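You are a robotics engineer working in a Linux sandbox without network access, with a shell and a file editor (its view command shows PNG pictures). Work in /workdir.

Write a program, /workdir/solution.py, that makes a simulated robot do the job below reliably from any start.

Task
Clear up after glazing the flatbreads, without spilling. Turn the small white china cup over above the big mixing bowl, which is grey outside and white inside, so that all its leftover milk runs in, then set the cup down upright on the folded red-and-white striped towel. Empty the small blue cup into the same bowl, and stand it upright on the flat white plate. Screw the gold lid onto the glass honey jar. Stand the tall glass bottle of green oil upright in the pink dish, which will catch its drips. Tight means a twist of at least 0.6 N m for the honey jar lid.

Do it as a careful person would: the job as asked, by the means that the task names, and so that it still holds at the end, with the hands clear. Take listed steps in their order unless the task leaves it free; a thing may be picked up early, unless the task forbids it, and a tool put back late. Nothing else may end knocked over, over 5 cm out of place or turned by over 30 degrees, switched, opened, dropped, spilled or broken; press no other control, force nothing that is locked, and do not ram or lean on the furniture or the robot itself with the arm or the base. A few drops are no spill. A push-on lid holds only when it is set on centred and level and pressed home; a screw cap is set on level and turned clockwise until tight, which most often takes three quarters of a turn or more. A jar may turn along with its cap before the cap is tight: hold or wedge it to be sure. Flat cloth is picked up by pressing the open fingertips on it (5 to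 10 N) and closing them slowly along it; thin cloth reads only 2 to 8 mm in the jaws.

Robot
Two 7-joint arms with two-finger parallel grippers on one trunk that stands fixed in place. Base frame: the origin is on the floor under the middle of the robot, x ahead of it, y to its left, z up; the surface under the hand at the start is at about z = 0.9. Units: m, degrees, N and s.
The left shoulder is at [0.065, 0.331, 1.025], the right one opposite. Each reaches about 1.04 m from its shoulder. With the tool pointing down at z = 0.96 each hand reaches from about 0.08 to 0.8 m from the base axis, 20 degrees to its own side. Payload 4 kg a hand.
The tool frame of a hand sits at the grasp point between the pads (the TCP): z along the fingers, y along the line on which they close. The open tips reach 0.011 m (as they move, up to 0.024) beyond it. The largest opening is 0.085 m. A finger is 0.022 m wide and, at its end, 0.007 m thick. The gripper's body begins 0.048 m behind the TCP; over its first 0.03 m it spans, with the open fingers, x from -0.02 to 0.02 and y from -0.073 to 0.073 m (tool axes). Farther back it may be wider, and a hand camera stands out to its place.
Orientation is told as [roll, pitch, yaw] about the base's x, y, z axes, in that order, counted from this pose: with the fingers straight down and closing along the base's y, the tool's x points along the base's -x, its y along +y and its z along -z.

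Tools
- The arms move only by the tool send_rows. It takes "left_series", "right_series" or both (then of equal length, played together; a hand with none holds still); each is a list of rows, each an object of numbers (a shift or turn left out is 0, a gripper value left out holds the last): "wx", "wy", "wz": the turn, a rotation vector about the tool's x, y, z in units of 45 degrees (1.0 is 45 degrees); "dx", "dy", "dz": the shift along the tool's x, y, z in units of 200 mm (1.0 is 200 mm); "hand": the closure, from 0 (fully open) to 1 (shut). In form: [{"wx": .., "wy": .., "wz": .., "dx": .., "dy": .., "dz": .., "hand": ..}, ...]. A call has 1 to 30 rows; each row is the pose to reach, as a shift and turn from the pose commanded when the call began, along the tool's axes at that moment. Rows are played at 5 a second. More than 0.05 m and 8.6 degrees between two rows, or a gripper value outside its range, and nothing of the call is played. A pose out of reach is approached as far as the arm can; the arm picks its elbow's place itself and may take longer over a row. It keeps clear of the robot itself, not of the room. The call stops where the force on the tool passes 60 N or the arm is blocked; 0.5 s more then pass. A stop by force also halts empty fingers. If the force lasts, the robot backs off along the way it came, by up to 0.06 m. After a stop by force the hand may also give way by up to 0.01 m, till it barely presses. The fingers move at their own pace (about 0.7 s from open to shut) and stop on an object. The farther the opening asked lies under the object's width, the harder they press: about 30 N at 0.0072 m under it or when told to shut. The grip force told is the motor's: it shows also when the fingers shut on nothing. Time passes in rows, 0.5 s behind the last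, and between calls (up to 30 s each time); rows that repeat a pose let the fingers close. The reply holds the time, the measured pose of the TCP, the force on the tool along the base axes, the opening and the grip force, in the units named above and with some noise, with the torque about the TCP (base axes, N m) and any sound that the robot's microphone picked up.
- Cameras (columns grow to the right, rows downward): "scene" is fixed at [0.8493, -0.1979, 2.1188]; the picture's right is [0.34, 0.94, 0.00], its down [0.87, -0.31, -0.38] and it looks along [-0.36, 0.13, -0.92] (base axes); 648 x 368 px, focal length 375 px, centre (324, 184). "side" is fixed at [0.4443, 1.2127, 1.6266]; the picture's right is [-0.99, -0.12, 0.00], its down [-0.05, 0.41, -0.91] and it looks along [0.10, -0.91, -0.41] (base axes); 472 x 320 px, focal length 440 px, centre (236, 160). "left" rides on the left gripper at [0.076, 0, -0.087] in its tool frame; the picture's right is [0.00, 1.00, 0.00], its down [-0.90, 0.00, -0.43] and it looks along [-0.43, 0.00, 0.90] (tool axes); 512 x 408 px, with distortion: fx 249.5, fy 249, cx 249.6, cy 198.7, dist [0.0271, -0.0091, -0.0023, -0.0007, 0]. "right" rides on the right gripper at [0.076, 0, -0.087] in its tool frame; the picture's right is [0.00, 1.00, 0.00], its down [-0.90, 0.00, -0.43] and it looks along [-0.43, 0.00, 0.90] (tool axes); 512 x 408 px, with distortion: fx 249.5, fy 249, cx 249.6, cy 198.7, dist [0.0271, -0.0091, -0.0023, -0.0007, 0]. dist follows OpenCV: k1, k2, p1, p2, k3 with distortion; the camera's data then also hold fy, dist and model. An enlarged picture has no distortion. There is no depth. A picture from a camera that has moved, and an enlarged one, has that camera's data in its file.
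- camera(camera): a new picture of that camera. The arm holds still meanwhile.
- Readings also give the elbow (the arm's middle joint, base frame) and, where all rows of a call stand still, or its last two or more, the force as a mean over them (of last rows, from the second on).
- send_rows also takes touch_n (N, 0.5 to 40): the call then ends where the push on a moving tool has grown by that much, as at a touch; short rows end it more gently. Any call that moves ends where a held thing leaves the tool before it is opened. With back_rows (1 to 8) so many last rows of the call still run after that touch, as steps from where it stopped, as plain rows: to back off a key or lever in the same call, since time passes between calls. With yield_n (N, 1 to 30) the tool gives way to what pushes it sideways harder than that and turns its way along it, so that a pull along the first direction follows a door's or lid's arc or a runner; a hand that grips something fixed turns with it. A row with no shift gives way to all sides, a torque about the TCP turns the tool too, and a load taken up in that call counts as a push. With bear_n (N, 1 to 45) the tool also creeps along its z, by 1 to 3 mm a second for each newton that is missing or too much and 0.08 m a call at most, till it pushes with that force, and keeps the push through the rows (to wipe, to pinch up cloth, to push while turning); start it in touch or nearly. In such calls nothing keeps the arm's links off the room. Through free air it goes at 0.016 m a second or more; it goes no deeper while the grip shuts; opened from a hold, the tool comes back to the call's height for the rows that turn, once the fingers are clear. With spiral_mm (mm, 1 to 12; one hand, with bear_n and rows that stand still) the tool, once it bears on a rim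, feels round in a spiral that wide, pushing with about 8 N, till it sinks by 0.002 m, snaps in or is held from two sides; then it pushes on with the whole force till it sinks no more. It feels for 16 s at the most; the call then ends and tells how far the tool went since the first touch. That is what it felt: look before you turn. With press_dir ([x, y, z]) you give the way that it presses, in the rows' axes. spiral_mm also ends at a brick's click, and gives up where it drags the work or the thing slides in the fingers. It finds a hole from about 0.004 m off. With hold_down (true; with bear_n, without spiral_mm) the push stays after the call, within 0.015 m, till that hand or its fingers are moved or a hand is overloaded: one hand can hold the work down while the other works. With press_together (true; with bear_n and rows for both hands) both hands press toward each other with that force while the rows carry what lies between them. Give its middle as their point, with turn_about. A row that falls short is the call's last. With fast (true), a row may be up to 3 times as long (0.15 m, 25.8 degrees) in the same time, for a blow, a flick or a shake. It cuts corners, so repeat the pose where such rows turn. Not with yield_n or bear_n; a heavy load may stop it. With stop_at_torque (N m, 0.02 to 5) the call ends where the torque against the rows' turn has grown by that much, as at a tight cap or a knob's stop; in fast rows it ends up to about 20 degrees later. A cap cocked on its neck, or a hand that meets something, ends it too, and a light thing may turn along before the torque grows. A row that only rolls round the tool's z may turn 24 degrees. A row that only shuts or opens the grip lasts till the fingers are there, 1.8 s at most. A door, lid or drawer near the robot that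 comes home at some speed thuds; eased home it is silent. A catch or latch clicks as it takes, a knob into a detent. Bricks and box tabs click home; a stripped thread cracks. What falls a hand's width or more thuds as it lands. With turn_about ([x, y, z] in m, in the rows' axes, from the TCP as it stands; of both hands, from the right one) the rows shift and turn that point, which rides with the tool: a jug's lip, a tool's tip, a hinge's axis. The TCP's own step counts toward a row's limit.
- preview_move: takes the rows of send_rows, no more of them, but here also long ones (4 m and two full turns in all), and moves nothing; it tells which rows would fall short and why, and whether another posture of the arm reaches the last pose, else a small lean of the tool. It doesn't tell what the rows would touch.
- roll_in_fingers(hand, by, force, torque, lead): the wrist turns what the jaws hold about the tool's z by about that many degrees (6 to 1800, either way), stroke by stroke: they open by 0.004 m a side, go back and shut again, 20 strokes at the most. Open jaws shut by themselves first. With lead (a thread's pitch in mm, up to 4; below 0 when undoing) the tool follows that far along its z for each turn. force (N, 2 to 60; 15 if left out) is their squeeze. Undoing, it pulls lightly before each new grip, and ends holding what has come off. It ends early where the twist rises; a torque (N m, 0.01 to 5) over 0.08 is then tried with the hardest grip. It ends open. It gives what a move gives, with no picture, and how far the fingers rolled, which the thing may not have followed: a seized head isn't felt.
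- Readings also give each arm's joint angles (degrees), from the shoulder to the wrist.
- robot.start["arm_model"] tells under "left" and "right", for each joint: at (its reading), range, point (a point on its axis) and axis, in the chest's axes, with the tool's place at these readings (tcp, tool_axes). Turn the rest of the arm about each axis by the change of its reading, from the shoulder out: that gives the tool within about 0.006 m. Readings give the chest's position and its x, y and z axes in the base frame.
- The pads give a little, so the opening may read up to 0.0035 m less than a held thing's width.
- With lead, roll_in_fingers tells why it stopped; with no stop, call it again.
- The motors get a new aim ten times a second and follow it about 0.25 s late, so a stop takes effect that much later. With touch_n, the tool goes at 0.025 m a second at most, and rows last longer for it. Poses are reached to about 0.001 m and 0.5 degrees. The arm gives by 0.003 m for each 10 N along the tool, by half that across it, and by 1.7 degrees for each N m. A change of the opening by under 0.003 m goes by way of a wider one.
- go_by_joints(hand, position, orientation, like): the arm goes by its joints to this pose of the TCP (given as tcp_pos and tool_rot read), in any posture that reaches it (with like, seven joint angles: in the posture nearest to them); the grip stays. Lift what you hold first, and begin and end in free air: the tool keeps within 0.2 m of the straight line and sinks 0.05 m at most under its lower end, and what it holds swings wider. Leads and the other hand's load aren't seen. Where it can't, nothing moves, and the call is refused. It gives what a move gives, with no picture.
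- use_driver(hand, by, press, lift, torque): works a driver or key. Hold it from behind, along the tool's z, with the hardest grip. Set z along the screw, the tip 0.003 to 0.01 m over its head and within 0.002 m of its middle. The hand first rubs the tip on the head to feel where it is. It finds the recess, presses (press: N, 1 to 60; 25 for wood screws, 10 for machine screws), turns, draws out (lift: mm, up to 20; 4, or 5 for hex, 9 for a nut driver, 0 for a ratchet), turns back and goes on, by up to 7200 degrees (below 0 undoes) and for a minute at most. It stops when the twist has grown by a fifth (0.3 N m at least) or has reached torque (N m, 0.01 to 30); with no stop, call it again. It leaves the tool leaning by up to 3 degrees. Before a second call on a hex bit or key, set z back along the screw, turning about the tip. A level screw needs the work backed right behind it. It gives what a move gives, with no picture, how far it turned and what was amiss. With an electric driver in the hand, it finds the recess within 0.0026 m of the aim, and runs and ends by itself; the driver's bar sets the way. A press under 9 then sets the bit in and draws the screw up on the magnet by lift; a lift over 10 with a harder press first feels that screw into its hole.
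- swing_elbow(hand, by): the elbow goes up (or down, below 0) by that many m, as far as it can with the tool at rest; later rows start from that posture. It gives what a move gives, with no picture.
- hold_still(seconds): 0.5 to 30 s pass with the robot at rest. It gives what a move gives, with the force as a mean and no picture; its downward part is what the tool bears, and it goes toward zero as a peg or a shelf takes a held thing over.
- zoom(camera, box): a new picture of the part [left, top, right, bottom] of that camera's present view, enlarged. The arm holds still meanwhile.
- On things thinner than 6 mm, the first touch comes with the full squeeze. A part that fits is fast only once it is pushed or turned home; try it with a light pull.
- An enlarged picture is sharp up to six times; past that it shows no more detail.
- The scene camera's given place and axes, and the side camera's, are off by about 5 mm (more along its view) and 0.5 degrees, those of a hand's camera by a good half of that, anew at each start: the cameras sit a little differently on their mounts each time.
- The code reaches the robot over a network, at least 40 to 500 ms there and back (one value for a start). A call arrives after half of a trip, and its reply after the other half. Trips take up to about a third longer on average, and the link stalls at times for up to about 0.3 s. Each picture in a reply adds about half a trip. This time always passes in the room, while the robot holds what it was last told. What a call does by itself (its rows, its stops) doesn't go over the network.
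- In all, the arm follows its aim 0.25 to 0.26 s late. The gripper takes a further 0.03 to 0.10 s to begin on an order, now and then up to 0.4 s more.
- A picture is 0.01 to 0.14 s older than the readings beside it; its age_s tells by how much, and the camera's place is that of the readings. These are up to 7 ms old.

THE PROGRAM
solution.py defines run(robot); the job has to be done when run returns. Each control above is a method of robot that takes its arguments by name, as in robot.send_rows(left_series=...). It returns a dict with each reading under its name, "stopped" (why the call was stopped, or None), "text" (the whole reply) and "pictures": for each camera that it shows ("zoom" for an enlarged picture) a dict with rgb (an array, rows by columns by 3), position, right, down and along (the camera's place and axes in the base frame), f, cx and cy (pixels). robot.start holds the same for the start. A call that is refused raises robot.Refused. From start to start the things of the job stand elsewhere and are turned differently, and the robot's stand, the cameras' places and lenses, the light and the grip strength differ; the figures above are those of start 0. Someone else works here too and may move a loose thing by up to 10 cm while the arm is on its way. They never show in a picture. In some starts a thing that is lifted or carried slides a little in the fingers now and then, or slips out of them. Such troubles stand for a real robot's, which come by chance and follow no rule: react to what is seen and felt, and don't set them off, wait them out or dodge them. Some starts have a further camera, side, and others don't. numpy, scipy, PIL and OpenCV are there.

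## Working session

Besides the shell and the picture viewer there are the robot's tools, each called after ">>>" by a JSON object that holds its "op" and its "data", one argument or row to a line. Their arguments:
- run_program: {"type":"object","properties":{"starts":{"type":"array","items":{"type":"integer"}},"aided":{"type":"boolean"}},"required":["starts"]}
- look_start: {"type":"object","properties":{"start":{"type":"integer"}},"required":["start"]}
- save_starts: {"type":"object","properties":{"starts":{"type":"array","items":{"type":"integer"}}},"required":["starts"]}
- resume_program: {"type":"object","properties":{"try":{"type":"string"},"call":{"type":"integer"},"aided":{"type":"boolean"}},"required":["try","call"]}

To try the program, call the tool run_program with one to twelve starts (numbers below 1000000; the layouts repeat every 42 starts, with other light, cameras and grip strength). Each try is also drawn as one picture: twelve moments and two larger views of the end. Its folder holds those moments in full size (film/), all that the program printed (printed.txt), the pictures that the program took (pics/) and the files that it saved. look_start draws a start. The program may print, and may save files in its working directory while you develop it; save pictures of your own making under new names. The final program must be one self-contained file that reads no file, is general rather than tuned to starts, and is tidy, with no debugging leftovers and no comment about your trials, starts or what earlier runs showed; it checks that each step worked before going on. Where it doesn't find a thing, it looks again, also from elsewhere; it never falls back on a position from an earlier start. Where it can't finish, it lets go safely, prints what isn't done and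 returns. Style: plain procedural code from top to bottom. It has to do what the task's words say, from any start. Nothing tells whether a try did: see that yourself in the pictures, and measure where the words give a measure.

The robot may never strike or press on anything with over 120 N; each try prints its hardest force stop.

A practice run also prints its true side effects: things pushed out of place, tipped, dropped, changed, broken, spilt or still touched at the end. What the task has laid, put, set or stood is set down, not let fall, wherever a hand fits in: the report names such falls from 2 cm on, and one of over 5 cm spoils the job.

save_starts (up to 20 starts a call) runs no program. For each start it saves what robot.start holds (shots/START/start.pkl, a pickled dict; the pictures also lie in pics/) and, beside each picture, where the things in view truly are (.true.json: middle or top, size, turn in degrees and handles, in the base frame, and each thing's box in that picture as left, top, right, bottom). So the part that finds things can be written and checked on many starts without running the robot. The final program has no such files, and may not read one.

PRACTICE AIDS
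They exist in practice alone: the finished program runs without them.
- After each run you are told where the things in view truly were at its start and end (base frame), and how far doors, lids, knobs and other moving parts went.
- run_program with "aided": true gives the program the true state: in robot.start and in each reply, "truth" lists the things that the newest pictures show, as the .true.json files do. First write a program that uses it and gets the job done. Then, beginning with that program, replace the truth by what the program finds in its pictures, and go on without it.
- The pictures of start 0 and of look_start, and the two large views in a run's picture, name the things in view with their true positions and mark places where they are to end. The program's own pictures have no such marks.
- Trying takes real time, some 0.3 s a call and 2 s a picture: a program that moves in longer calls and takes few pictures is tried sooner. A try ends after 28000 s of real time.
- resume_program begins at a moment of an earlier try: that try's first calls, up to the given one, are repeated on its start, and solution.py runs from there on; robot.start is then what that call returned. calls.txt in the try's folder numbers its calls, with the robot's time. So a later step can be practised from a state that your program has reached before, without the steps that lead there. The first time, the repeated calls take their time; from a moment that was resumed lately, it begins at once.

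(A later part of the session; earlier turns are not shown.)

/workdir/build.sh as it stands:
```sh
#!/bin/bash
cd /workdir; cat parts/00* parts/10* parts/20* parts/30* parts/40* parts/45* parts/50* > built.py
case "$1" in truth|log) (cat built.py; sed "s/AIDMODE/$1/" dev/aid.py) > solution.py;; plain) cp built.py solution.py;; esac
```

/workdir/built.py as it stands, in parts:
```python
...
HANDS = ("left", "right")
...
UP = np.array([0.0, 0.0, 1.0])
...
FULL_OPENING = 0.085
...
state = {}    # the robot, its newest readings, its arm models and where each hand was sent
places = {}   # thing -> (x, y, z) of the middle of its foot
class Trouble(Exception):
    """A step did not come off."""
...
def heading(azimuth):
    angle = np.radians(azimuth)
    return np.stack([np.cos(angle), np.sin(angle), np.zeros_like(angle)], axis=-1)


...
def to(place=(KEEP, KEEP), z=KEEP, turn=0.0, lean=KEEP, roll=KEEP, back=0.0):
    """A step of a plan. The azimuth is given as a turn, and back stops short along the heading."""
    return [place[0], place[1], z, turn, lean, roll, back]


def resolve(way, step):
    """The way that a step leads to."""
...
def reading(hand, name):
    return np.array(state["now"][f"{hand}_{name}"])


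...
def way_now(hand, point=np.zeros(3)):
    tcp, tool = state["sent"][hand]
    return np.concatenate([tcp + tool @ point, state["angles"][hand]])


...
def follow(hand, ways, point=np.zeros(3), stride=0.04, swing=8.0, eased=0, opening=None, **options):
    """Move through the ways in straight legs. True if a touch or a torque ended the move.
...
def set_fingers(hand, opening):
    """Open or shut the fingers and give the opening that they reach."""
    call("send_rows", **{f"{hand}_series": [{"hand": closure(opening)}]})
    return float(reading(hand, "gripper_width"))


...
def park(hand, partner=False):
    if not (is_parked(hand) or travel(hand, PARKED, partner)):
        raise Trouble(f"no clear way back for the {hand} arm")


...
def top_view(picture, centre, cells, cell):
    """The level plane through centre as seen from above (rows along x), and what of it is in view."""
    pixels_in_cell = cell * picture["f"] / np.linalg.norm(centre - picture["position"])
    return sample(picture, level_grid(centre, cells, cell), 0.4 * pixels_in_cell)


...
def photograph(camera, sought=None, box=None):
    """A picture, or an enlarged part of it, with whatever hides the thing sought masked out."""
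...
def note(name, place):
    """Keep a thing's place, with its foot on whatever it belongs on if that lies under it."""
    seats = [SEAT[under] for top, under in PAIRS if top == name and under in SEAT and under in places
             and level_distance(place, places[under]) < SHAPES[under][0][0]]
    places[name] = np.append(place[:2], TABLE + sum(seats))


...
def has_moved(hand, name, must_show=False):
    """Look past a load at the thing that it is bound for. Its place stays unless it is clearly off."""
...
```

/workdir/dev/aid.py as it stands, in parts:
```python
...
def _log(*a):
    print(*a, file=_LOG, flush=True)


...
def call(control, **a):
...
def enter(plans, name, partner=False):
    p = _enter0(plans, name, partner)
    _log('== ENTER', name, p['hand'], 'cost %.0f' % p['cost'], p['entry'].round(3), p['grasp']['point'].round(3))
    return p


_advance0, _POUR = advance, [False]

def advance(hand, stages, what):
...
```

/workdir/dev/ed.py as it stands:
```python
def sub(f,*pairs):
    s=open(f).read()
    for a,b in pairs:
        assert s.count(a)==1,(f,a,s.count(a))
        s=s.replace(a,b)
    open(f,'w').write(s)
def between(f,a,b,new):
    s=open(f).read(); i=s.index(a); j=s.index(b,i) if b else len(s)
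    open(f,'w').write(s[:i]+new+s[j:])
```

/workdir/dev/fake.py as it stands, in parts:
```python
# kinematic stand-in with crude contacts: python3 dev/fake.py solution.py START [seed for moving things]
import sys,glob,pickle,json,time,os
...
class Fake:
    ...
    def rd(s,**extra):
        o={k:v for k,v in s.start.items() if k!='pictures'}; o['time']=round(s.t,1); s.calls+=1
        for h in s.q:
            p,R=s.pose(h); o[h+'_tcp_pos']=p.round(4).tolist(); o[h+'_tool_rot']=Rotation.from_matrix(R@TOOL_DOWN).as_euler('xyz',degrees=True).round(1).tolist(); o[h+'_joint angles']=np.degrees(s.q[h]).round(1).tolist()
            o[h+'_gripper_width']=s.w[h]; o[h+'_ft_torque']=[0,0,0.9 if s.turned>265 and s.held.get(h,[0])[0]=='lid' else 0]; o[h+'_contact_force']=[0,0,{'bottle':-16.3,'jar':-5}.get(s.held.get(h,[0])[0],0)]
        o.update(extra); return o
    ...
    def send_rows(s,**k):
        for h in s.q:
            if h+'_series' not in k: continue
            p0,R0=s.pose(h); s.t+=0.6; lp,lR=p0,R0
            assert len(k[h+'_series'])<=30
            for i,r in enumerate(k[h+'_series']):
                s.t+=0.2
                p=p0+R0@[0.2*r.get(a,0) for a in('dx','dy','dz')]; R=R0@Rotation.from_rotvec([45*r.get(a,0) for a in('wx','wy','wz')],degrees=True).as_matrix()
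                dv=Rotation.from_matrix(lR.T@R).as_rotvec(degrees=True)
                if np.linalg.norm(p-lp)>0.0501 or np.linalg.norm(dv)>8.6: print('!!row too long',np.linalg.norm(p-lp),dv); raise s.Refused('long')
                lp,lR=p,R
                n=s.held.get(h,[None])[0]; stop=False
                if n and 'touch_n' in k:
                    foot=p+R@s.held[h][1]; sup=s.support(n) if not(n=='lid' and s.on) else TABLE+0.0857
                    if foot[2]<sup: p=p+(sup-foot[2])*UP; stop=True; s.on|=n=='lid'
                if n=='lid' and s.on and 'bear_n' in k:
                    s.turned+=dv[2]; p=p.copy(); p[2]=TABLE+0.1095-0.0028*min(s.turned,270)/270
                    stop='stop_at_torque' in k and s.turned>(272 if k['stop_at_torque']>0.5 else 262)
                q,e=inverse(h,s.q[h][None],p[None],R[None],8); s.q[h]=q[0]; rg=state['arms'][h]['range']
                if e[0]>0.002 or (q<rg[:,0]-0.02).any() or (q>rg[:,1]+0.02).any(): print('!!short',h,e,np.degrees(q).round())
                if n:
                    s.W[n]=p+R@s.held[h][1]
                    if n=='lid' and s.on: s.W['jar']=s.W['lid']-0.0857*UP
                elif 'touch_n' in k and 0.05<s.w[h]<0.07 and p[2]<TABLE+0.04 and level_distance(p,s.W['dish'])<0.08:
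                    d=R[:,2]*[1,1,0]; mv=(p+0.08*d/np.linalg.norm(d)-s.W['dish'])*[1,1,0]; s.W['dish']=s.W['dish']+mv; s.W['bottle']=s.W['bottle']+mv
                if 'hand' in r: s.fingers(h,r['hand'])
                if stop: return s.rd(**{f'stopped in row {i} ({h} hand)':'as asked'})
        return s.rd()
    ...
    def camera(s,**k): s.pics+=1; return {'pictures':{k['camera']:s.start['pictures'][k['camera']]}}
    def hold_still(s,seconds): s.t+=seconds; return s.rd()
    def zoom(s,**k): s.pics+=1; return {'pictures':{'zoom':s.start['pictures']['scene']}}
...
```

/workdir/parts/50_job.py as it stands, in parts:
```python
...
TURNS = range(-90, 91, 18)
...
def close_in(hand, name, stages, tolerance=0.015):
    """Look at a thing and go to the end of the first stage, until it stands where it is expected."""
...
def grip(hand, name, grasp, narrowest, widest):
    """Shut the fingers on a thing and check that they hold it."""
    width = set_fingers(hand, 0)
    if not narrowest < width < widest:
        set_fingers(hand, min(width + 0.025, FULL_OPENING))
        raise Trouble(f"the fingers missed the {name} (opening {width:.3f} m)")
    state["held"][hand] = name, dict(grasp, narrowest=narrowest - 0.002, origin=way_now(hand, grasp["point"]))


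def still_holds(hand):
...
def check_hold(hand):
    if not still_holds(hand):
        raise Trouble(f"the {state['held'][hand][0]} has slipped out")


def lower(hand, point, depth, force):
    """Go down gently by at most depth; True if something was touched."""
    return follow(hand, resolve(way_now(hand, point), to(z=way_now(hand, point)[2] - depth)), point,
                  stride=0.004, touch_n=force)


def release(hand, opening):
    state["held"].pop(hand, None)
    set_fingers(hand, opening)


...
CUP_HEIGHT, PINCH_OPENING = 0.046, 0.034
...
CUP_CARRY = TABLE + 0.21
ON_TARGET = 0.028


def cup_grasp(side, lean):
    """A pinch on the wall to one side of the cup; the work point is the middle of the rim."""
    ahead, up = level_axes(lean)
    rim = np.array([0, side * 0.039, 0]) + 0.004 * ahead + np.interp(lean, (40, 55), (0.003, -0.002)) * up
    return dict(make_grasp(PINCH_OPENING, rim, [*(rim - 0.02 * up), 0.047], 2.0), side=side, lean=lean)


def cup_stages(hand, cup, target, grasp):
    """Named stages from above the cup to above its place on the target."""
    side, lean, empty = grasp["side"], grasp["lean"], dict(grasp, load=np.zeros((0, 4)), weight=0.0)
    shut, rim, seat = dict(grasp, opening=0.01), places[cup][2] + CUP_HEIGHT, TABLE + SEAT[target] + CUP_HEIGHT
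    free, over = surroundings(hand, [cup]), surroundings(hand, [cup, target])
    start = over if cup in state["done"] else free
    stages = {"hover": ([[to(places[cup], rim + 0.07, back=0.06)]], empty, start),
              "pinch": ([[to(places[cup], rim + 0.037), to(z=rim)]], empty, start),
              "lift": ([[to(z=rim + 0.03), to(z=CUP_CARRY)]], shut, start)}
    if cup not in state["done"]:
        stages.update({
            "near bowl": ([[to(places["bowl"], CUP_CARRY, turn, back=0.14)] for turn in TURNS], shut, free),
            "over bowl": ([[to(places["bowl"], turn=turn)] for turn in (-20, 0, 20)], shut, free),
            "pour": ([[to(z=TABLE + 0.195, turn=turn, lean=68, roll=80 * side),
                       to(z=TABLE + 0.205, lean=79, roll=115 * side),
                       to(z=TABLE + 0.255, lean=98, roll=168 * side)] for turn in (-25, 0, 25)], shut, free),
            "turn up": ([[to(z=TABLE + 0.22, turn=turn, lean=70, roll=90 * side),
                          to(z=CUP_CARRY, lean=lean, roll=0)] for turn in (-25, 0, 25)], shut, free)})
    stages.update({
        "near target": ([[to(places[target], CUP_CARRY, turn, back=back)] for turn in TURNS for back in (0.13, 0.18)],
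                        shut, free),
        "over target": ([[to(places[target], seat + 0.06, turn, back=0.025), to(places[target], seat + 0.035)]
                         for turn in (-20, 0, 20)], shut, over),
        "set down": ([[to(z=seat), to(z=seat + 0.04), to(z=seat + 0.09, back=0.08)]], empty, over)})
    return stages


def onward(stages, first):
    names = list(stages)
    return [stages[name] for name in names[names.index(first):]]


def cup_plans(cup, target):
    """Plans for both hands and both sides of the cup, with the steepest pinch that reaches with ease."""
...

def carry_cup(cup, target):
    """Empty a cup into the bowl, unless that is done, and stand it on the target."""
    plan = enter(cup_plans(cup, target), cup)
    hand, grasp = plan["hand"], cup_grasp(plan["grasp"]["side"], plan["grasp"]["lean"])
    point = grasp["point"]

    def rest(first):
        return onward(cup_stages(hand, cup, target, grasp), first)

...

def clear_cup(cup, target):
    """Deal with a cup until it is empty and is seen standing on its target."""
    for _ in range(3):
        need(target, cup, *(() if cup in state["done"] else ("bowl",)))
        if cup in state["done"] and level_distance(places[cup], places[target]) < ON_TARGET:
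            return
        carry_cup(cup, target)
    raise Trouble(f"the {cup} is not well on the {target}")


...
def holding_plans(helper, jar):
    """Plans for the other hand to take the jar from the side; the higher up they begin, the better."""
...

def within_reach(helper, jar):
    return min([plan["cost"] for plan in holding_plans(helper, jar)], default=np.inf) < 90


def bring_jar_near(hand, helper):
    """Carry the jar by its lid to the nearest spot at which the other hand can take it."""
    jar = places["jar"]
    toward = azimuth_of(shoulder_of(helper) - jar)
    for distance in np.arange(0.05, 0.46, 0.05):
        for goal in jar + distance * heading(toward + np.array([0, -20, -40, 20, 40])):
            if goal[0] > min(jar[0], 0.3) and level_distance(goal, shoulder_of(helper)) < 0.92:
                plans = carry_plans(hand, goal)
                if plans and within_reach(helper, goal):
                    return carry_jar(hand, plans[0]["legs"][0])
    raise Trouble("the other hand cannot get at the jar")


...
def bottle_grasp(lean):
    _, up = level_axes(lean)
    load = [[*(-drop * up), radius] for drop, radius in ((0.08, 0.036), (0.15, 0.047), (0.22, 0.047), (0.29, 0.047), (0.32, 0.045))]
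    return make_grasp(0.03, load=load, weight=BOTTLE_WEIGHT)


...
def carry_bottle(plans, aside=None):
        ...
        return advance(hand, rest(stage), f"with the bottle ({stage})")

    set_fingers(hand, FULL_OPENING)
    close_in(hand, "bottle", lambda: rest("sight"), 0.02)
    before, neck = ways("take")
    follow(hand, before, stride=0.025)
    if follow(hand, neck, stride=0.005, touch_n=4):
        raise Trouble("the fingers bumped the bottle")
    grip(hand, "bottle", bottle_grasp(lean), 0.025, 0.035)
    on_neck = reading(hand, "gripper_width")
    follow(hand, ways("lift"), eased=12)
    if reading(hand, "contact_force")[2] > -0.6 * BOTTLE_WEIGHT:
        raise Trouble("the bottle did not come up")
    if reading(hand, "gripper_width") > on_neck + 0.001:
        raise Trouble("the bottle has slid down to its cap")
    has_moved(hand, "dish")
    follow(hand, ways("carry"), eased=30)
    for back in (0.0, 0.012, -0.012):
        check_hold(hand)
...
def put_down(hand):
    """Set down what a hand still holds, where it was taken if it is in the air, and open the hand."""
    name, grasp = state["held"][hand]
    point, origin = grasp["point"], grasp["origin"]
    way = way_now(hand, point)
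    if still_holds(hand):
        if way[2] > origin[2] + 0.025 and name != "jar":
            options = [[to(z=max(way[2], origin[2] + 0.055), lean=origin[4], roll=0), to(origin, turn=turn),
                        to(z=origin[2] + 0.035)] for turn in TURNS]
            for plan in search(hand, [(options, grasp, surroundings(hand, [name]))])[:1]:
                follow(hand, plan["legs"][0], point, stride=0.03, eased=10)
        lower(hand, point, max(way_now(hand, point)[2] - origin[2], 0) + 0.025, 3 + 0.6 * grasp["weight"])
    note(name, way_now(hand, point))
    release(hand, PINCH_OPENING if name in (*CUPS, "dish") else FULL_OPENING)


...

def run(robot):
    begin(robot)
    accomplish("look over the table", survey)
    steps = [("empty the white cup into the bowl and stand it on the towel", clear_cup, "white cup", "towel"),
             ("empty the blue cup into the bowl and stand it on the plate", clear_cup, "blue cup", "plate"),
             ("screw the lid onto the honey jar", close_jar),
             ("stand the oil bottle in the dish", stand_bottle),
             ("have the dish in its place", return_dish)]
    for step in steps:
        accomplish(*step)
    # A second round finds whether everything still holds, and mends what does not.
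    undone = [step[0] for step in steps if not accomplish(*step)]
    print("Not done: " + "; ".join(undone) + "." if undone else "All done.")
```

```bash
cd /workdir; cat > /tmp/e6.py <<'EOF'
import sys; sys.path.insert(0,'dev')
from ed import *
f='parts/50_job.py'
between(f,'def carry_cup(','def clear_cup','''def milk_signs(hand, point):
    """The weight of the cup in a hand and the brightness of its floor; both fall when the milk has gone."""
    weight, way = -call("hold_still", seconds=2)[f"{hand}_mean force"][2], way_now(hand, point)
    floor, _ = top_view(photograph(hand), way[:3] - 0.03 * UP + 0.012 * heading(way[3]), 10, 0.001)
    return weight, np.median(floor)


def carry_cup(cup, target):
    """Empty a cup into the bowl, unless that is done, and stand it on the target."""
    plan = enter(cup_plans(cup, target), cup)
    hand, grasp = plan["hand"], cup_grasp(plan["grasp"]["side"], plan["grasp"]["lean"])
    point = grasp["point"]

    def rest(first):
        return onward(cup_stages(hand, cup, target, grasp), first)

    def ways(stage):
        return advance(hand, rest(stage), f"with the {cup} ({stage})")

    def check_pinch():
        check_hold(hand)
        if cup not in state["done"] and reading(hand, "gripper_width") < pinched - CUP_SLIDE:
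            raise Trouble(f"the {cup} has slid too far in the fingers")

    def carry(stage, goal, must_show=False):
        for _ in range(4):
            follow(hand, ways(stage), point, eased=7)
            check_pinch()
            if not has_moved(hand, goal, must_show):
                return
        raise Trouble(f"the {goal} does not stay in place")

    def pour():
        """Turn the cup over above the bowl and up again. True if milk has left it."""
        carry("over bowl", "bowl")
        weight, brightness = milk_signs(hand, point)
        follow(hand, ways("pour"), point, swing=6)
        call("hold_still", seconds=2)
        check_hold(hand)
        follow(hand, ways("turn up"), point)
        weight_after, brightness_after = milk_signs(hand, point)
        return weight_after < weight - 0.25 or brightness_after < 0.88 * brightness

    close_in(hand, cup, lambda: rest("hover"))
    above, pinch = ways("pinch")
    follow(hand, above, point, stride=0.02, opening=PINCH_OPENING)
    if follow(hand, pinch, point, stride=0.005, touch_n=6):
        raise Trouble(f"the fingers came down on the {cup}")
    pinched = grip(hand, cup, grasp, 0.004, 0.016)
    follow(hand, ways("lift"), point, stride=0.03, eased=5)
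    check_pinch()
    if cup not in state["done"]:
        carry("near bowl", "bowl", must_show=True)
        if not (pour() or pour()):
            print(f"The {cup} was turned over twice, but no milk was seen to leave it.")
        state["done"].add(cup)
    carry("near target", target)
    follow(hand, ways("over target"), point, stride=0.03, eased=5)
    check_hold(hand)
    if not lower(hand, point, 0.07, 7):
        raise Trouble(f"the {cup} found no footing")
    note(cup, way_now(hand, point))
    release(hand, PINCH_OPENING)
    rim = max(way_now(hand, point)[2], places[cup][2] + CUP_HEIGHT)
    follow(hand, [resolve(way_now(hand, point), step) for step in (to(z=rim + 0.04), to(z=rim + 0.09, back=0.08))],
           point, stride=0.02)
    set_fingers(hand, FULL_OPENING)
    park(hand)


''')
sub(f,('ON_TARGET = 0.028\n','CUP_SLIDE = 0.0025         # the pinch narrows by this much when half of the wall has slid out of it\nON_TARGET = 0.028\n'),
('''    """Shut the fingers on a thing and check that they hold it."""''','''    """Shut the fingers on a thing and check that they hold it; gives their opening."""'''),
('''origin=way_now(hand, grasp["point"]))
''','''origin=way_now(hand, grasp["point"]))
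    return width
'''),
('''    grip(hand, "bottle", bottle_grasp(lean), 0.025, 0.035)
    on_neck = reading(hand, "gripper_width")
''','''    on_neck = grip(hand, "bottle", bottle_grasp(lean), 0.025, 0.035)
'''),
('to(places[target], seat + 0.06, turn, back=0.025), to(places[target], seat + 0.035)','to(places[target], seat + 0.07, turn, back=0.025), to(places[target], seat + 0.045)'),
('''            options = [[to(z=max(way[2], origin[2] + 0.055), lean=origin[4], roll=0), to(origin, turn=turn),
                        to(z=origin[2] + 0.035)] for turn in TURNS]''','''            options = [[to(z=max(way[2], origin[2] + 0.06), lean=origin[4], roll=0), to(origin, turn=turn),
                        to(z=origin[2] + 0.05)] for turn in TURNS]'''),
('''def within_reach(helper, jar):
    return min([plan["cost"] for plan in holding_plans(helper, jar)], default=np.inf) < 90
''','''def within_reach(helper, jar):
    return any(plan["cost"] < 100 for plan in holding_plans(helper, jar))
'''),
('''    """Carry the jar by its lid to the nearest spot at which the other hand can take it."""''','''    """Carry the jar by its lid to the nearest spot at which the other hand can take it with ease, if any."""'''),
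('''    raise Trouble("the other hand cannot get at the jar")
''',''),
)
s=open('dev/aid.py').read()
i=s.index('_advance0, _POUR'); j=s.index('def run(robot)')
open('dev/aid.py','w').write(s[:i]+'''_milk0 = milk_signs


def milk_signs(hand, point):
    r = _milk0(hand, point)
    _log('   milk %.2f %.2f' % r)
    return r


'''+s[j:])
sub('dev/fake.py',("def hold_still(s,seconds): s.t+=seconds; return s.rd()","def hold_still(s,seconds): s.t+=seconds; return s.rd(**{h+'_mean force':[0,0,s.t] for h in HANDS})"),
("print('!!short',h,e,np.degrees(q).round())","print('!!short',h,e,np.degrees(q).round()); return s.rd(stopped='limit')"))
EOF
python3 /tmp/e6.py; ./build.sh; dev/all.sh $(seq -s, 0 41)
```

```text
start 0 OK   cpu 26 sim 255 (joints 84) calls 99 pics 71 white:r238/40 blue :r232/40 lid:r67 jar:l25 bottl:l34
start 2 OK   cpu 29 sim 252 (joints 76) calls 97 pics 71 white:l228/40 blue :l230/40 lid:r70 jar:l31 bottl:l25
start 4 OK   cpu 26 sim 258 (joints 91) calls 93 pics 71 white:l237/40 blue :l241/40 lid:r64 jar:l52 bottl:l36
start 6 OK   cpu 29 sim 249 (joints 85) calls 96 pics 71 white:r234/40 blue :l225/40 lid:r54 jar:l29 bottl:l53
start 8 OK   cpu 32 sim 346 (joints 119) calls 132 pics 84 white:r239/40 blue :r237/40 lid:r56 jar:l24 bottl:l23 dish:l27 bottl:l39~1 dish:l18
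start 10 OK   cpu 27 sim 263 (joints 86) calls 100 pics 71 white:r237/40 blue :l232/47 lid:r58 jar:l24 bottl:l60
start 12 OK   cpu 27 sim 268 (joints 93) calls 100 pics 71 white:l237/40 blue :l233/40 lid:r107 jar:l73 bottl:l62~6
start 14 OK   cpu 28 sim 260 (joints 88) calls 99 pics 71 white:r239/40 blue :r235/40 lid:r58 jar:l29 bottl:l33
start 16 OK   cpu 24 sim 267 (joints 88) calls 104 pics 71 white:r240/40 blue :r230/40 lid:r58 jar:l25 bottl:l69~1
start 18 OK   cpu 26 sim 254 (joints 75) calls 98 pics 71 white:r238/40 blue :r232/40 lid:r66 jar:l25 bottl:l26
start 20 OK   cpu 20 sim 269 (joints 90) calls 103 pics 71 white:r243/40 blue :r233/40 lid:r62 jar:l23 bottl:l44~1
start 22 OK   cpu 20 sim 250 (joints 81) calls 94 pics 71 white:r236/40 blue :l227/40 lid:r60 jar:l24 bottl:l44
start 24 OK   cpu 20 sim 261 (joints 83) calls 103 pics 71 white:r236/40 blue :r250/40 lid:r62 jar:l25 bottl:l28
start 26 OK   cpu 22 sim 296 (joints 108) calls 115 pics 79 white:r239/40 blue :l245/40 lid:r59 jar:l25 dish:l20 bottl:l33 dish:l16
start 28 OK   cpu 20 sim 251 (joints 82) calls 92 pics 71 white:l235/40 blue :l230/40 lid:r63 jar:l25 bottl:l28
start 30 OK   cpu 20 sim 295 (joints 95) calls 119 pics 79 white:r238/40 blue :r257/47 lid:r61 jar:l24 dish:l28 bottl:l35 dish:l16
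start 32 OK   cpu 17 sim 254 (joints 81) calls 100 pics 71 white:l228/40 blue :l234/40 lid:r58 jar:l25 bottl:l35
start 34 OK   cpu 14 sim 249 (joints 81) calls 92 pics 71 white:l237/40 blue :l226/40 lid:r89 jar:l78 bottl:l29
start 36 OK   cpu 16 sim 306 (joints 111) calls 121 pics 79 white:r241/40 blue :r231/40 lid:r60 jar:l23 dish:l16 bottl:l52 dish:l15
start 38 OK   cpu 14 sim 260 (joints 82) calls 99 pics 71 white:r238/40 blue :l235/40 lid:r61 jar:l25 bottl:l35
start 40 OK   cpu 17 sim 332 (joints 108) calls 132 pics 84 white:r237/40 blue :r231/40 lid:r58 jar:l25 bottl:l23 dish:l22 bottl:l36 dish:l18
start 1 OK   cpu 28 sim 268 (joints 86) calls 100 pics 71 white:r238/40 blue :r230/40 lid:r84 jar:l28 bottl:l30
start 3 OK   cpu 26 sim 266 (joints 95) calls 100 pics 71 white:r245/40 blue :r244/40 lid:r60 jar:l35 bottl:l37
start 5 OK   cpu 29 sim 252 (joints 83) calls 95 pics 71 white:r238/40 blue :l229/40 lid:r61 jar:l25 bottl:l24
start 7 OK   cpu 30 sim 259 (joints 90) calls 94 pics 71 white:l236/40 blue :l228/40 lid:r61 jar:l29 bottl:l38
start 9 OK   cpu 25 sim 263 (joints 86) calls 101 pics 71 white:r243/40 blue :r229/40 lid:r77 jar:l41 bottl:l42~6
start 11 OK   cpu 32 sim 326 (joints 124) calls 126 pics 79 white:r243/40 blue :r234/47 lid:r62 jar:l23 dish:l31 bottl:l40 dish:l19
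start 13 OK   cpu 31 sim 296 (joints 108) calls 111 pics 79 white:l233/40 blue :l245/40 lid:r62 jar:l47 dish:l16 bottl:l35 dish:l16
start 15 OK   cpu 28 sim 254 (joints 85) calls 97 pics 71 white:r238/40 blue :l230/40 lid:r60 jar:l25 bottl:l39
start 17 OK   cpu 34 sim 323 (joints 109) calls 123 pics 79 white:r242/40 blue :r227/40 lid:r59 jar:l41 dish:l57 bottl:l39 dish:l23
start 19 OK   cpu 25 sim 306 (joints 107) calls 124 pics 79 white:r238/40 blue :r230/40 lid:r58 jar:l26 dish:l32 bottl:l36 dish:l16
start 21 OK   cpu 19 sim 268 (joints 92) calls 100 pics 71 white:l234/40 blue :l230/40 lid:r65 jar:l29 bottl:l26
start 23 OK   cpu 22 sim 312 (joints 115) calls 126 pics 79 white:r237/40 blue :r228/40 lid:r60 jar:l24 dish:l20 bottl:l39 dish:l15
start 25 OK   cpu 18 sim 265 (joints 82) calls 103 pics 71 white:r242/40 blue :r233/40 lid:r58 jar:l22 bottl:l41
start 27 OK   cpu 25 sim 323 (joints 108) calls 121 pics 79 white:r232/40 blue :r234/40 lid:r59 jar:l43 dish:r42 bottl:r37 dish:l36
start 29 OK   cpu 21 sim 306 (joints 110) calls 123 pics 79 white:r235/40 blue :r229/40 lid:r82 jar:l54 dish:l16 bottl:l40~1 dish:l16
start 31 OK   cpu 17 sim 260 (joints 87) calls 98 pics 71 white:l228/40 blue :l224/40 lid:r65 jar:l25 bottl:l40
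start 33 OK   cpu 16 sim 298 (joints 106) calls 115 pics 79 white:r242/40 blue :l239/40 lid:r63 jar:l25 dish:l15 bottl:l44 dish:l15
start 35 OK   cpu 14 sim 301 (joints 104) calls 120 pics 79 white:r238/40 blue :r230/40 lid:r56 jar:l29 dish:l19 bottl:l35 dish:l18
start 37 OK   cpu 14 sim 250 (joints 82) calls 95 pics 71 white:l237/40 blue :l228/40 lid:r63 jar:l26 bottl:l29
start 39 OK   cpu 15 sim 304 (joints 101) calls 122 pics 79 white:r241/40 blue :r241/40 lid:r62 jar:l25 dish:l24 bottl:l35 dish:l19
start 41 OK   cpu 14 sim 266 (joints 89) calls 105 pics 71 white:r237/40 blue :l249/40 lid:r64 jar:l27 bottl:l38
```

```bash
cd /workdir; cat > /tmp/e7.py <<'EOF'
import sys; sys.path.insert(0,'dev')
from ed import *
sub('parts/50_job.py',('''    note(cup, way_now(hand, point))
    release(hand, PINCH_OPENING)
    rim = max(way_now(hand, point)[2], places[cup][2] + CUP_HEIGHT)
    follow(hand, [resolve(way_now(hand, point), step) for step in (to(z=rim + 0.04), to(z=rim + 0.09, back=0.08))],
           point, stride=0.02)
''','''    rim = way_now(hand, point)
    note(cup, rim)
    release(hand, PINCH_OPENING)
    follow(hand, [resolve(rim, to(z=rim[2] + 0.042)), resolve(rim, to(z=rim[2] + 0.09, back=0.08))], point, stride=0.02)
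'''))
EOF
python3 /tmp/e7.py; ./build.sh log; dev/all.sh 3,4
```

```text
start 3 OK   cpu 14 sim 266 (joints 95) calls 100 pics 71 white:r245/40 blue :r244/40 lid:r60 jar:l35 bottl:l37
start 4 OK   cpu 14 sim 258 (joints 91) calls 93 pics 71 white:l237/40 blue :l241/40 lid:r64 jar:l52 bottl:l36
```

>>> {"op": "run_program", "data": {
  "starts": [157,160,150,158,161,162,163,164,165,167,172,180],
  "aided": true
}}

```text
start 157: the program ran to its end; ended at 363 s after 195 calls; force stops 0; side effects: none; picture: runs/023_start157/film.png
truly, at the start (base frame, m): ramekin middle [0.331, 0.221, 0.923], turned -138.0 degrees; stoneware mixing bowl middle [0.573, -0.027, 0.962], turned 87.0 degrees; folded tea towel middle [0.304, 0.023, 0.908], turned 124.0 degrees; ramekin middle [0.582, 0.236, 0.923], turned -30.0 degrees; side plate middle [0.839, 0.078, 0.91], turned -1.0 degrees; honey jar middle [0.601, -0.29, 0.948], turned 49.0 degrees; olive oil bottle middle [0.587, 0.429, 1.096], turned 169.0 degrees; deep dish middle [0.886, 0.365, 0.92], turned -170.0 degrees; honey jar lid middle [0.28, -0.143, 0.907], turned -180.0 degrees; red dough scraper middle [0.347, 0.423, 0.903], turned -177.0 degrees
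truly, at the end (base frame, m): ramekin middle [0.307, 0.024, 0.94], turned 177.0 degrees; stoneware mixing bowl middle [0.573, -0.027, 0.962], turned 87.0 degrees; folded tea towel middle [0.304, 0.023, 0.908], turned 124.0 degrees; ramekin middle [0.835, 0.073, 0.929], turned -26.0 degrees; side plate middle [0.839, 0.078, 0.91], turned -1.0 degrees; honey jar middle [0.603, -0.289, 0.948], turned 18.0 degrees; olive oil bottle middle [0.891, 0.358, 1.101], turned -163.0 degrees; deep dish middle [0.886, 0.365, 0.92], turned -170.0 degrees
Trying to empty the blue cup into the bowl and stand it on the plate: the left hand fell short (stopped in row 10 (left hand): the held thing left the tool; the commanded pose is now the measured one).
All done.
blueness {'bottle': np.float32(0.05), 'dish': np.float32(0.054), 'bowl': np.float32(0.095), 'towel': np.float32(0.062), 'plate': np.float32(0.196), 'jar': np.float32(0.05), 'lid': np.float32(0.09), 'white cup': np.float32(0.056), 'blue cup': np.float32(0.255)} cpu 37

start 160: the program ran to its end; ended at 335 s after 181 calls; force stops 0; side effects: none; picture: runs/023_start160/film.png
truly, at the start (base frame, m): ramekin middle [0.329, 0.22, 0.923], turned 34.0 degrees; stoneware mixing bowl middle [0.578, -0.213, 0.962], turned 84.0 degrees; folded tea towel middle [0.306, -0.009, 0.908], turned 100.0 degrees; ramekin middle [0.538, 0.105, 0.923], turned 165.0 degrees; side plate middle [0.859, 0.016, 0.91], turned -9.0 degrees; honey jar middle [0.512, -0.412, 0.948], turned 104.0 degrees; olive oil bottle middle [0.479, 0.433, 1.096], turned -71.0 degrees; deep dish middle [0.64, 0.267, 0.92], turned 84.0 degrees; red dough scraper middle [0.311, 0.366, 0.903], turned -177.0 degrees; honey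 jar lid middle [0.244, -0.2, 0.907], turned 180.0 degrees
truly, at the end (base frame, m): ramekin middle [0.303, -0.02, 0.94], turned -27.0 degrees; stoneware mixing bowl middle [0.578, -0.213, 0.962], turned 84.0 degrees; folded tea towel middle [0.306, -0.009, 0.908], turned 100.0 degrees; ramekin middle [0.86, 0.017, 0.929], turned -152.0 degrees; side plate middle [0.859, 0.016, 0.91], turned -9.0 degrees; honey jar middle [0.512, -0.416, 0.948], turned 71.0 degrees; olive oil bottle middle [0.638, 0.261, 1.101], turned -102.0 degrees; deep dish middle [0.64, 0.267, 0.92], turned 84.0 degrees
All done.
blueness {'bottle': np.float32(0.063), 'dish': np.float32(0.068), 'bowl': np.float32(0.087), 'towel': np.float32(0.036), 'plate': np.float32(0.256), 'jar': np.float32(0.058), 'lid': np.float32(0.069), 'white cup': np.float32(0.035), 'blue cup': np.float32(0.295)} cpu 31

start 150: the program ran to its end; ended at 363 s after 185 calls; force stops 0; side effects: none; picture: runs/023_start150/film.png
truly, at the start (base frame, m): ramekin middle [0.443, 0.169, 0.923], turned -86.0 degrees; stoneware mixing bowl middle [0.688, -0.279, 0.962], turned 23.0 degrees; folded tea towel middle [0.36, -0.062, 0.908], turned 94.0 degrees; ramekin middle [0.599, 0.169, 0.923], turned -140.0 degrees; side plate middle [0.893, 0.039, 0.91], turned 149.0 degrees; honey jar middle [0.427, -0.463, 0.948], turned 117.0 degrees; olive oil bottle middle [0.559, 0.359, 1.096], turned 109.0 degrees; deep dish middle [0.819, 0.27, 0.92], turned 180.0 degrees; honey jar lid middle [0.279, -0.25, 0.907], turned 180.0 degrees; red dough scraper middle [0.346, 0.316, 0.903], turned -177.0 degrees
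truly, at the end (base frame, m): ramekin middle [0.346, -0.06, 0.94], turned -43.0 degrees; stoneware mixing bowl middle [0.688, -0.279, 0.962], turned 23.0 degrees; folded tea towel middle [0.36, -0.062, 0.908], turned 94.0 degrees; ramekin middle [0.899, 0.034, 0.929], turned -147.0 degrees; side plate middle [0.893, 0.039, 0.91], turned 149.0 degrees; honey jar middle [0.427, -0.464, 0.948], turned 76.0 degrees; olive oil bottle middle [0.819, 0.264, 1.101], turned 109.0 degrees; deep dish middle [0.819, 0.27, 0.92], turned 180.0 degrees; honey jar lid middle [0.427, -0.464, 0.993], turned 149.0 degrees
All done.
blueness {'bottle': np.float32(0.087), 'dish': np.float32(0.091), 'bowl': np.float32(0.125), 'towel': np.float32(0.021), 'plate': np.float32(0.325), 'jar': np.float32(0.105), 'lid': np.float32(0.087), 'white cup': np.float32(0.014), 'blue cup': np.float32(0.371)} cpu 31

start 158: the program ran to its end; ended at 361 s after 184 calls; force stops 0; side effects: none; picture: runs/023_start158/film.png
truly, at the start (base frame, m): ramekin middle [0.464, 0.167, 0.923], turned -74.0 degrees; stoneware mixing bowl middle [0.66, -0.134, 0.962], turned 180.0 degrees; folded tea towel middle [0.348, -0.037, 0.908], turned -142.0 degrees; ramekin middle [0.652, 0.153, 0.923], turned -143.0 degrees; side plate middle [0.924, 0.046, 0.91], turned -5.0 degrees; honey jar middle [0.57, -0.351, 0.948], turned 5.0 degrees; olive oil bottle middle [0.58, 0.453, 1.096], turned -112.0 degrees; deep dish middle [0.87, 0.286, 0.92], turned 180.0 degrees; honey jar lid middle [0.33, -0.234, 0.907], turned 180.0 degrees; red dough scraper middle [0.397, 0.332, 0.903], turned -177.0 degrees
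truly, at the end (base frame, m): ramekin middle [0.34, -0.03, 0.94], turned -170.0 degrees; stoneware mixing bowl middle [0.66, -0.134, 0.962], turned 180.0 degrees; folded tea towel middle [0.348, -0.037, 0.908], turned -142.0 degrees; ramekin middle [0.919, 0.045, 0.929], turned -117.0 degrees; side plate middle [0.924, 0.046, 0.91], turned -5.0 degrees; honey jar middle [0.573, -0.352, 0.948], turned -43.0 degrees; olive oil bottle middle [0.875, 0.282, 1.101], turned -172.0 degrees; deep dish middle [0.87, 0.286, 0.92], turned 180.0 degrees
All done.
blueness {'bottle': np.float32(0.02), 'dish': np.float32(0.012), 'bowl': np.float32(0.153), 'towel': np.float32(0.033), 'plate': np.float32(0.336), 'jar': np.float32(0.237), 'lid': np.float32(0.023), 'blue cup': np.float32(0.385), 'white cup': np.float32(0.01)} cpu 32

start 161: the program ran to its end; ended at 426 s after 210 calls; force stops 0; side effects: none; picture: runs/023_start161/film.png
truly, at the start (base frame, m): ramekin middle [0.38, 0.146, 0.923], turned -168.0 degrees; stoneware mixing bowl middle [0.816, -0.265, 0.962], turned 163.0 degrees; folded tea towel middle [0.43, -0.138, 0.908], turned -104.0 degrees; ramekin middle [0.64, 0.023, 0.923], turned 105.0 degrees; side plate middle [0.888, 0.01, 0.91], turned 180.0 degrees; honey jar middle [0.409, -0.432, 0.948], turned 168.0 degrees; olive oil bottle middle [0.592, 0.176, 1.096], turned 170.0 degrees; deep dish middle [0.978, 0.227, 0.92], turned -138.0 degrees; red dough scraper middle [0.414, 0.266, 0.903], turned -177.0 degrees; honey jar lid middle [0.348, -0.3, 0.907], turned 180.0 degrees
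truly, at the end (base frame, m): ramekin middle [0.431, -0.125, 0.94], turned -123.0 degrees; stoneware mixing bowl middle [0.816, -0.265, 0.962], turned 163.0 degrees; folded tea towel middle [0.43, -0.138, 0.908], turned -104.0 degrees; ramekin middle [0.895, 0.011, 0.929], turned 134.0 degrees; side plate middle [0.888, 0.01, 0.91], turned 180.0 degrees; honey jar middle [0.411, -0.431, 0.948], turned 137.0 degrees; olive oil bottle middle [0.977, 0.231, 1.101], turned -146.0 degrees; deep dish middle [0.98, 0.231, 0.92], turned -141.0 degrees; honey jar lid middle [0.411, -0.431, 0.993], turned -131.0 degrees
All done.
blueness {'bottle': np.float32(0.044), 'dish': np.float32(0.046), 'bowl': np.float32(0.059), 'towel': np.float32(0.045), 'plate': np.float32(0.314), 'jar': np.float32(0.031), 'lid': np.float32(0.011), 'blue cup': np.float32(0.416), 'white cup': np.float32(0.04)} cpu 36

start 162: the program ran to its end; ended at 392 s after 218 calls; force stops 0; side effects: none; picture: runs/023_start162/film.png
truly, at the start (base frame, m): ramekin middle [0.26, 0.233, 0.923], turned -179.0 degrees; stoneware mixing bowl middle [0.736, -0.161, 0.962], turned 15.0 degrees; folded tea towel middle [0.289, 0.057, 0.908], turned -8.0 degrees; ramekin middle [0.572, 0.186, 0.923], turned -178.0 degrees; side plate middle [0.782, 0.11, 0.91], turned -180.0 degrees; honey jar middle [0.443, -0.292, 0.948], turned -142.0 degrees; olive oil bottle middle [0.472, 0.404, 1.096], turned -51.0 degrees; deep dish middle [0.925, 0.334, 0.92], turned -159.0 degrees; honey jar lid middle [0.242, -0.2, 0.907], turned -180.0 degrees; red dough scraper middle [0.309, 0.366, 0.903], turned -177.0 degrees
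truly, at the end (base frame, m): ramekin middle [0.281, 0.051, 0.94], turned -136.0 degrees; stoneware mixing bowl middle [0.736, -0.161, 0.962], turned 15.0 degrees; folded tea towel middle [0.289, 0.057, 0.908], turned -8.0 degrees; ramekin middle [0.779, 0.101, 0.929], turned 176.0 degrees; side plate middle [0.782, 0.11, 0.91], turned 180.0 degrees; honey jar middle [0.444, -0.292, 0.948], turned 165.0 degrees; olive oil bottle middle [0.93, 0.323, 1.101], turned -131.0 degrees; deep dish middle [0.925, 0.331, 0.92], turned -158.0 degrees
All done.
blueness {'bottle': np.float32(0.039), 'dish': np.float32(0.061), 'bowl': np.float32(0.097), 'towel': np.float32(0.024), 'plate': np.float32(0.195), 'jar': np.float32(0.059), 'lid': np.float32(0.087), 'white cup': np.float32(0.033), 'blue cup': np.float32(0.27)} cpu 36

start 163: the program ran to its end; ended at 429 s after 192 calls; force stops 0; side effects: none; picture: runs/023_start163/film.png
truly, at the start (base frame, m): ramekin middle [0.322, 0.157, 0.923], turned 159.0 degrees; stoneware mixing bowl middle [0.627, -0.244, 0.962], turned 82.0 degrees; folded tea towel middle [0.292, -0.061, 0.908], turned -3.0 degrees; ramekin middle [0.518, 0.063, 0.923], turned 58.0 degrees; side plate middle [0.82, 0.066, 0.91], turned 180.0 degrees; honey jar middle [0.301, -0.5, 0.948], turned 115.0 degrees; olive oil bottle middle [0.519, 0.322, 1.096], turned -162.0 degrees; deep dish middle [0.804, 0.297, 0.92], turned 105.0 degrees; honey jar lid middle [0.28, -0.244, 0.907], turned 180.0 degrees; red dough scraper middle [0.347, 0.322, 0.903], turned -177.0 degrees
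truly, at the end (base frame, m): ramekin middle [0.283, -0.061, 0.94], turned -158.0 degrees; stoneware mixing bowl middle [0.627, -0.244, 0.962], turned 82.0 degrees; folded tea towel middle [0.292, -0.061, 0.908], turned -3.0 degrees; ramekin middle [0.816, 0.065, 0.929], turned 113.0 degrees; side plate middle [0.82, 0.066, 0.91], turned 180.0 degrees; honey jar middle [0.302, -0.499, 0.948], turned 86.0 degrees; olive oil bottle middle [0.798, 0.286, 1.101], turned -178.0 degrees; deep dish middle [0.804, 0.297, 0.92], turned 105.0 degrees; honey jar lid middle [0.302, -0.499, 0.993], turned -149.0 degrees
All done.
blueness {'bottle': np.float32(0.05), 'dish': np.float32(0.037), 'bowl': np.float32(0.105), 'towel': np.float32(0.03), 'plate': np.float32(0.202), 'jar': np.float32(0.104), 'lid': np.float32(0.008), 'blue cup': np.float32(0.278), 'white cup': np.float32(0.075)} cpu 33

start 164: the program ran to its end; ended at 335 s after 178 calls; force stops 0; side effects: none; picture: runs/023_start164/film.png
truly, at the start (base frame, m): ramekin middle [0.286, 0.196, 0.923], turned -76.0 degrees; stoneware mixing bowl middle [0.699, -0.239, 0.962], turned -161.0 degrees; folded tea towel middle [0.309, -0.04, 0.908], turned 85.0 degrees; ramekin middle [0.673, 0.151, 0.923], turned -90.0 degrees; side plate middle [0.883, 0.11, 0.91], turned 180.0 degrees; honey jar middle [0.474, -0.455, 0.948], turned -7.0 degrees; olive oil bottle middle [0.611, 0.34, 1.096], turned -168.0 degrees; deep dish middle [0.859, 0.341, 0.92], turned 104.0 degrees; honey jar lid middle [0.343, -0.2, 0.907], turned 180.0 degrees; red dough scraper middle [0.41, 0.366, 0.903], turned -177.0 degrees
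truly, at the end (base frame, m): ramekin middle [0.303, -0.047, 0.94], turned -32.0 degrees; stoneware mixing bowl middle [0.699, -0.239, 0.962], turned -161.0 degrees; folded tea towel middle [0.309, -0.04, 0.908], turned 85.0 degrees; ramekin middle [0.892, 0.106, 0.929], turned -78.0 degrees; side plate middle [0.883, 0.11, 0.91], turned 180.0 degrees; honey jar middle [0.475, -0.457, 0.948], turned -40.0 degrees; olive oil bottle middle [0.862, 0.337, 1.101], turned -153.0 degrees; deep dish middle [0.859, 0.341, 0.92], turned 104.0 degrees
All done.
blueness {'bottle': np.float32(0.058), 'dish': np.float32(0.058), 'bowl': np.float32(0.031), 'towel': np.float32(0.023), 'plate': np.float32(0.258), 'jar': np.float32(0.111), 'lid': np.float32(0.006), 'white cup': np.float32(0.033), 'blue cup': np.float32(0.345)} cpu 32

start 165: the program ran to its end; ended at 466 s after 210 calls; force stops 0; side effects: none; picture: runs/023_start165/film.png
truly, at the start (base frame, m): ramekin middle [0.305, 0.166, 0.923], turned -31.0 degrees; stoneware mixing bowl middle [0.638, -0.325, 0.962], turned -78.0 degrees; folded tea towel middle [0.347, -0.022, 0.908], turned 77.0 degrees; ramekin middle [0.642, 0.105, 0.923], turned -86.0 degrees; side plate middle [0.85, 0.11, 0.91], turned 180.0 degrees; honey jar middle [0.334, -0.397, 0.948], turned -118.0 degrees; olive oil bottle middle [0.642, 0.445, 1.096], turned -139.0 degrees; deep dish middle [1.021, 0.325, 0.92], turned 126.0 degrees; honey jar lid middle [0.31, -0.2, 0.907], turned 180.0 degrees; red dough scraper middle [0.377, 0.366, 0.903], turned -177.0 degrees
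truly, at the end (base frame, m): ramekin middle [0.36, -0.028, 0.94], turned -7.0 degrees; stoneware mixing bowl middle [0.638, -0.325, 0.962], turned -78.0 degrees; folded tea towel middle [0.347, -0.022, 0.908], turned 77.0 degrees; ramekin middle [0.856, 0.109, 0.929], turned -76.0 degrees; side plate middle [0.85, 0.11, 0.91], turned 180.0 degrees; honey jar middle [0.337, -0.396, 0.948], turned -166.0 degrees; olive oil bottle middle [1.031, 0.314, 1.101], turned 174.0 degrees; deep dish middle [1.023, 0.322, 0.92], turned 122.0 degrees; honey jar lid middle [0.337, -0.396, 0.993], turned 148.0 degrees
All done.
blueness {'bottle': np.float32(0.057), 'dish': np.float32(0.06), 'bowl': np.float32(0.41), 'towel': np.float32(0.022), 'plate': np.float32(0.216), 'jar': np.float32(0.291), 'lid': np.float32(0.018), 'blue cup': np.float32(0.349), 'white cup': np.float32(0.025)} cpu 38

start 167: the program ran to its end; ended at 372 s after 181 calls; force stops 0; side effects: none; picture: runs/023_start167/film.png
truly, at the start (base frame, m): ramekin middle [0.57, 0.165, 0.923], turned 79.0 degrees; stoneware mixing bowl middle [0.691, -0.258, 0.962], turned 46.0 degrees; folded tea towel middle [0.331, -0.09, 0.908], turned -101.0 degrees; ramekin middle [0.701, 0.189, 0.923], turned -43.0 degrees; side plate middle [0.891, 0.06, 0.91], turned 180.0 degrees; honey jar middle [0.327, -0.405, 0.948], turned 48.0 degrees; olive oil bottle middle [0.681, 0.322, 1.096], turned -21.0 degrees; deep dish middle [0.891, 0.27, 0.92], turned 180.0 degrees; red dough scraper middle [0.418, 0.316, 0.903], turned -177.0 degrees; honey jar lid middle [0.351, -0.25, 0.907], turned 180.0 degrees
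truly, at the end (base frame, m): ramekin middle [0.327, -0.082, 0.94], turned 1.0 degrees; stoneware mixing bowl middle [0.691, -0.258, 0.962], turned 46.0 degrees; folded tea towel middle [0.331, -0.09, 0.908], turned -101.0 degrees; ramekin middle [0.884, 0.063, 0.929], turned -54.0 degrees; side plate middle [0.891, 0.06, 0.91], turned 180.0 degrees; honey jar middle [0.328, -0.405, 0.948], turned 14.0 degrees; olive oil bottle middle [0.888, 0.271, 1.101], turned -21.0 degrees; deep dish middle [0.891, 0.27, 0.92], turned 180.0 degrees; honey jar lid middle [0.328, -0.405, 0.993], turned -152.0 degrees
All done.
blueness {'bottle': np.float32(0.021), 'dish': np.float32(0.019), 'bowl': np.float32(0.536), 'towel': np.float32(0.028), 'plate': np.float32(0.266), 'jar': np.float32(0.243), 'lid': np.float32(0.018), 'blue cup': np.float32(0.314), 'white cup': np.float32(0.023)} cpu 31

start 172: the program ran to its end; ended at 391 s after 181 calls; force stops 0; side effects: none; picture: runs/023_start172/film.png
truly, at the start (base frame, m): ramekin middle [0.281, 0.215, 0.923], turned 12.0 degrees; stoneware mixing bowl middle [0.54, -0.043, 0.962], turned 175.0 degrees; folded tea towel middle [0.277, -0.035, 0.908], turned -89.0 degrees; ramekin middle [0.531, 0.355, 0.923], turned -114.0 degrees; side plate middle [0.837, 0.046, 0.91], turned 171.0 degrees; honey jar middle [0.417, -0.307, 0.948], turned 130.0 degrees; olive oil bottle middle [0.625, 0.206, 1.096], turned 68.0 degrees; deep dish middle [0.879, 0.27, 0.92], turned 173.0 degrees; honey jar lid middle [0.247, -0.2, 0.907], turned 180.0 degrees; red dough scraper middle [0.314, 0.366, 0.903], turned -177.0 degrees
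truly, at the end (base frame, m): ramekin middle [0.278, -0.038, 0.94], turned 36.0 degrees; stoneware mixing bowl middle [0.54, -0.043, 0.962], turned 175.0 degrees; folded tea towel middle [0.277, -0.035, 0.908], turned -89.0 degrees; ramekin middle [0.838, 0.048, 0.929], turned -69.0 degrees; side plate middle [0.837, 0.046, 0.91], turned 171.0 degrees; honey jar middle [0.418, -0.307, 0.948], turned 95.0 degrees; olive oil bottle middle [0.875, 0.271, 1.101], turned 68.0 degrees; deep dish middle [0.879, 0.27, 0.92], turned 173.0 degrees
All done.
blueness {'bottle': np.float32(0.02), 'dish': np.float32(0.021), 'bowl': np.float32(0.068), 'towel': np.float32(0.031), 'plate': np.float32(0.162), 'jar': np.float32(0.078), 'lid': np.float32(0.101), 'blue cup': np.float32(0.223), 'white cup': np.float32(0.022)} cpu 30

start 180: the program ran to its end; ended at 401 s after 186 calls; force stops 0; side effects: none; picture: runs/023_start180/film.png
truly, at the start (base frame, m): ramekin middle [0.323, 0.292, 0.923], turned -72.0 degrees; stoneware mixing bowl middle [0.586, -0.175, 0.962], turned 93.0 degrees; folded tea towel middle [0.277, 0.059, 0.908], turned 175.0 degrees; ramekin middle [0.515, 0.206, 0.923], turned -141.0 degrees; side plate middle [0.872, 0.057, 0.91], turned -104.0 degrees; honey jar middle [0.391, -0.127, 0.948], turned 169.0 degrees; olive oil bottle middle [0.471, 0.388, 1.096], turned -5.0 degrees; deep dish middle [0.9, 0.311, 0.92], turned 180.0 degrees; honey jar lid middle [0.258, -0.15, 0.907], turned -180.0 degrees
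truly, at the end (base frame, m): ramekin middle [0.278, 0.051, 0.94], turned -123.0 degrees; stoneware mixing bowl middle [0.586, -0.175, 0.962], turned 93.0 degrees; folded tea towel middle [0.278, 0.058, 0.908], turned 174.0 degrees; ramekin middle [0.865, 0.06, 0.929], turned -156.0 degrees; side plate middle [0.872, 0.057, 0.91], turned -104.0 degrees; honey jar middle [0.394, -0.122, 0.948], turned -42.0 degrees; olive oil bottle middle [0.902, 0.303, 1.101], turned -20.0 degrees; deep dish middle [0.9, 0.311, 0.92], turned 180.0 degrees
All done.
blueness {'bottle': np.float32(0.039), 'dish': np.float32(0.044), 'bowl': np.float32(0.11), 'towel': np.float32(0.034), 'plate': np.float32(0.243), 'jar': np.float32(0.136), 'lid': np.float32(0.077), 'white cup': np.float32(0.037), 'blue cup': np.float32(0.327)} cpu 32
```

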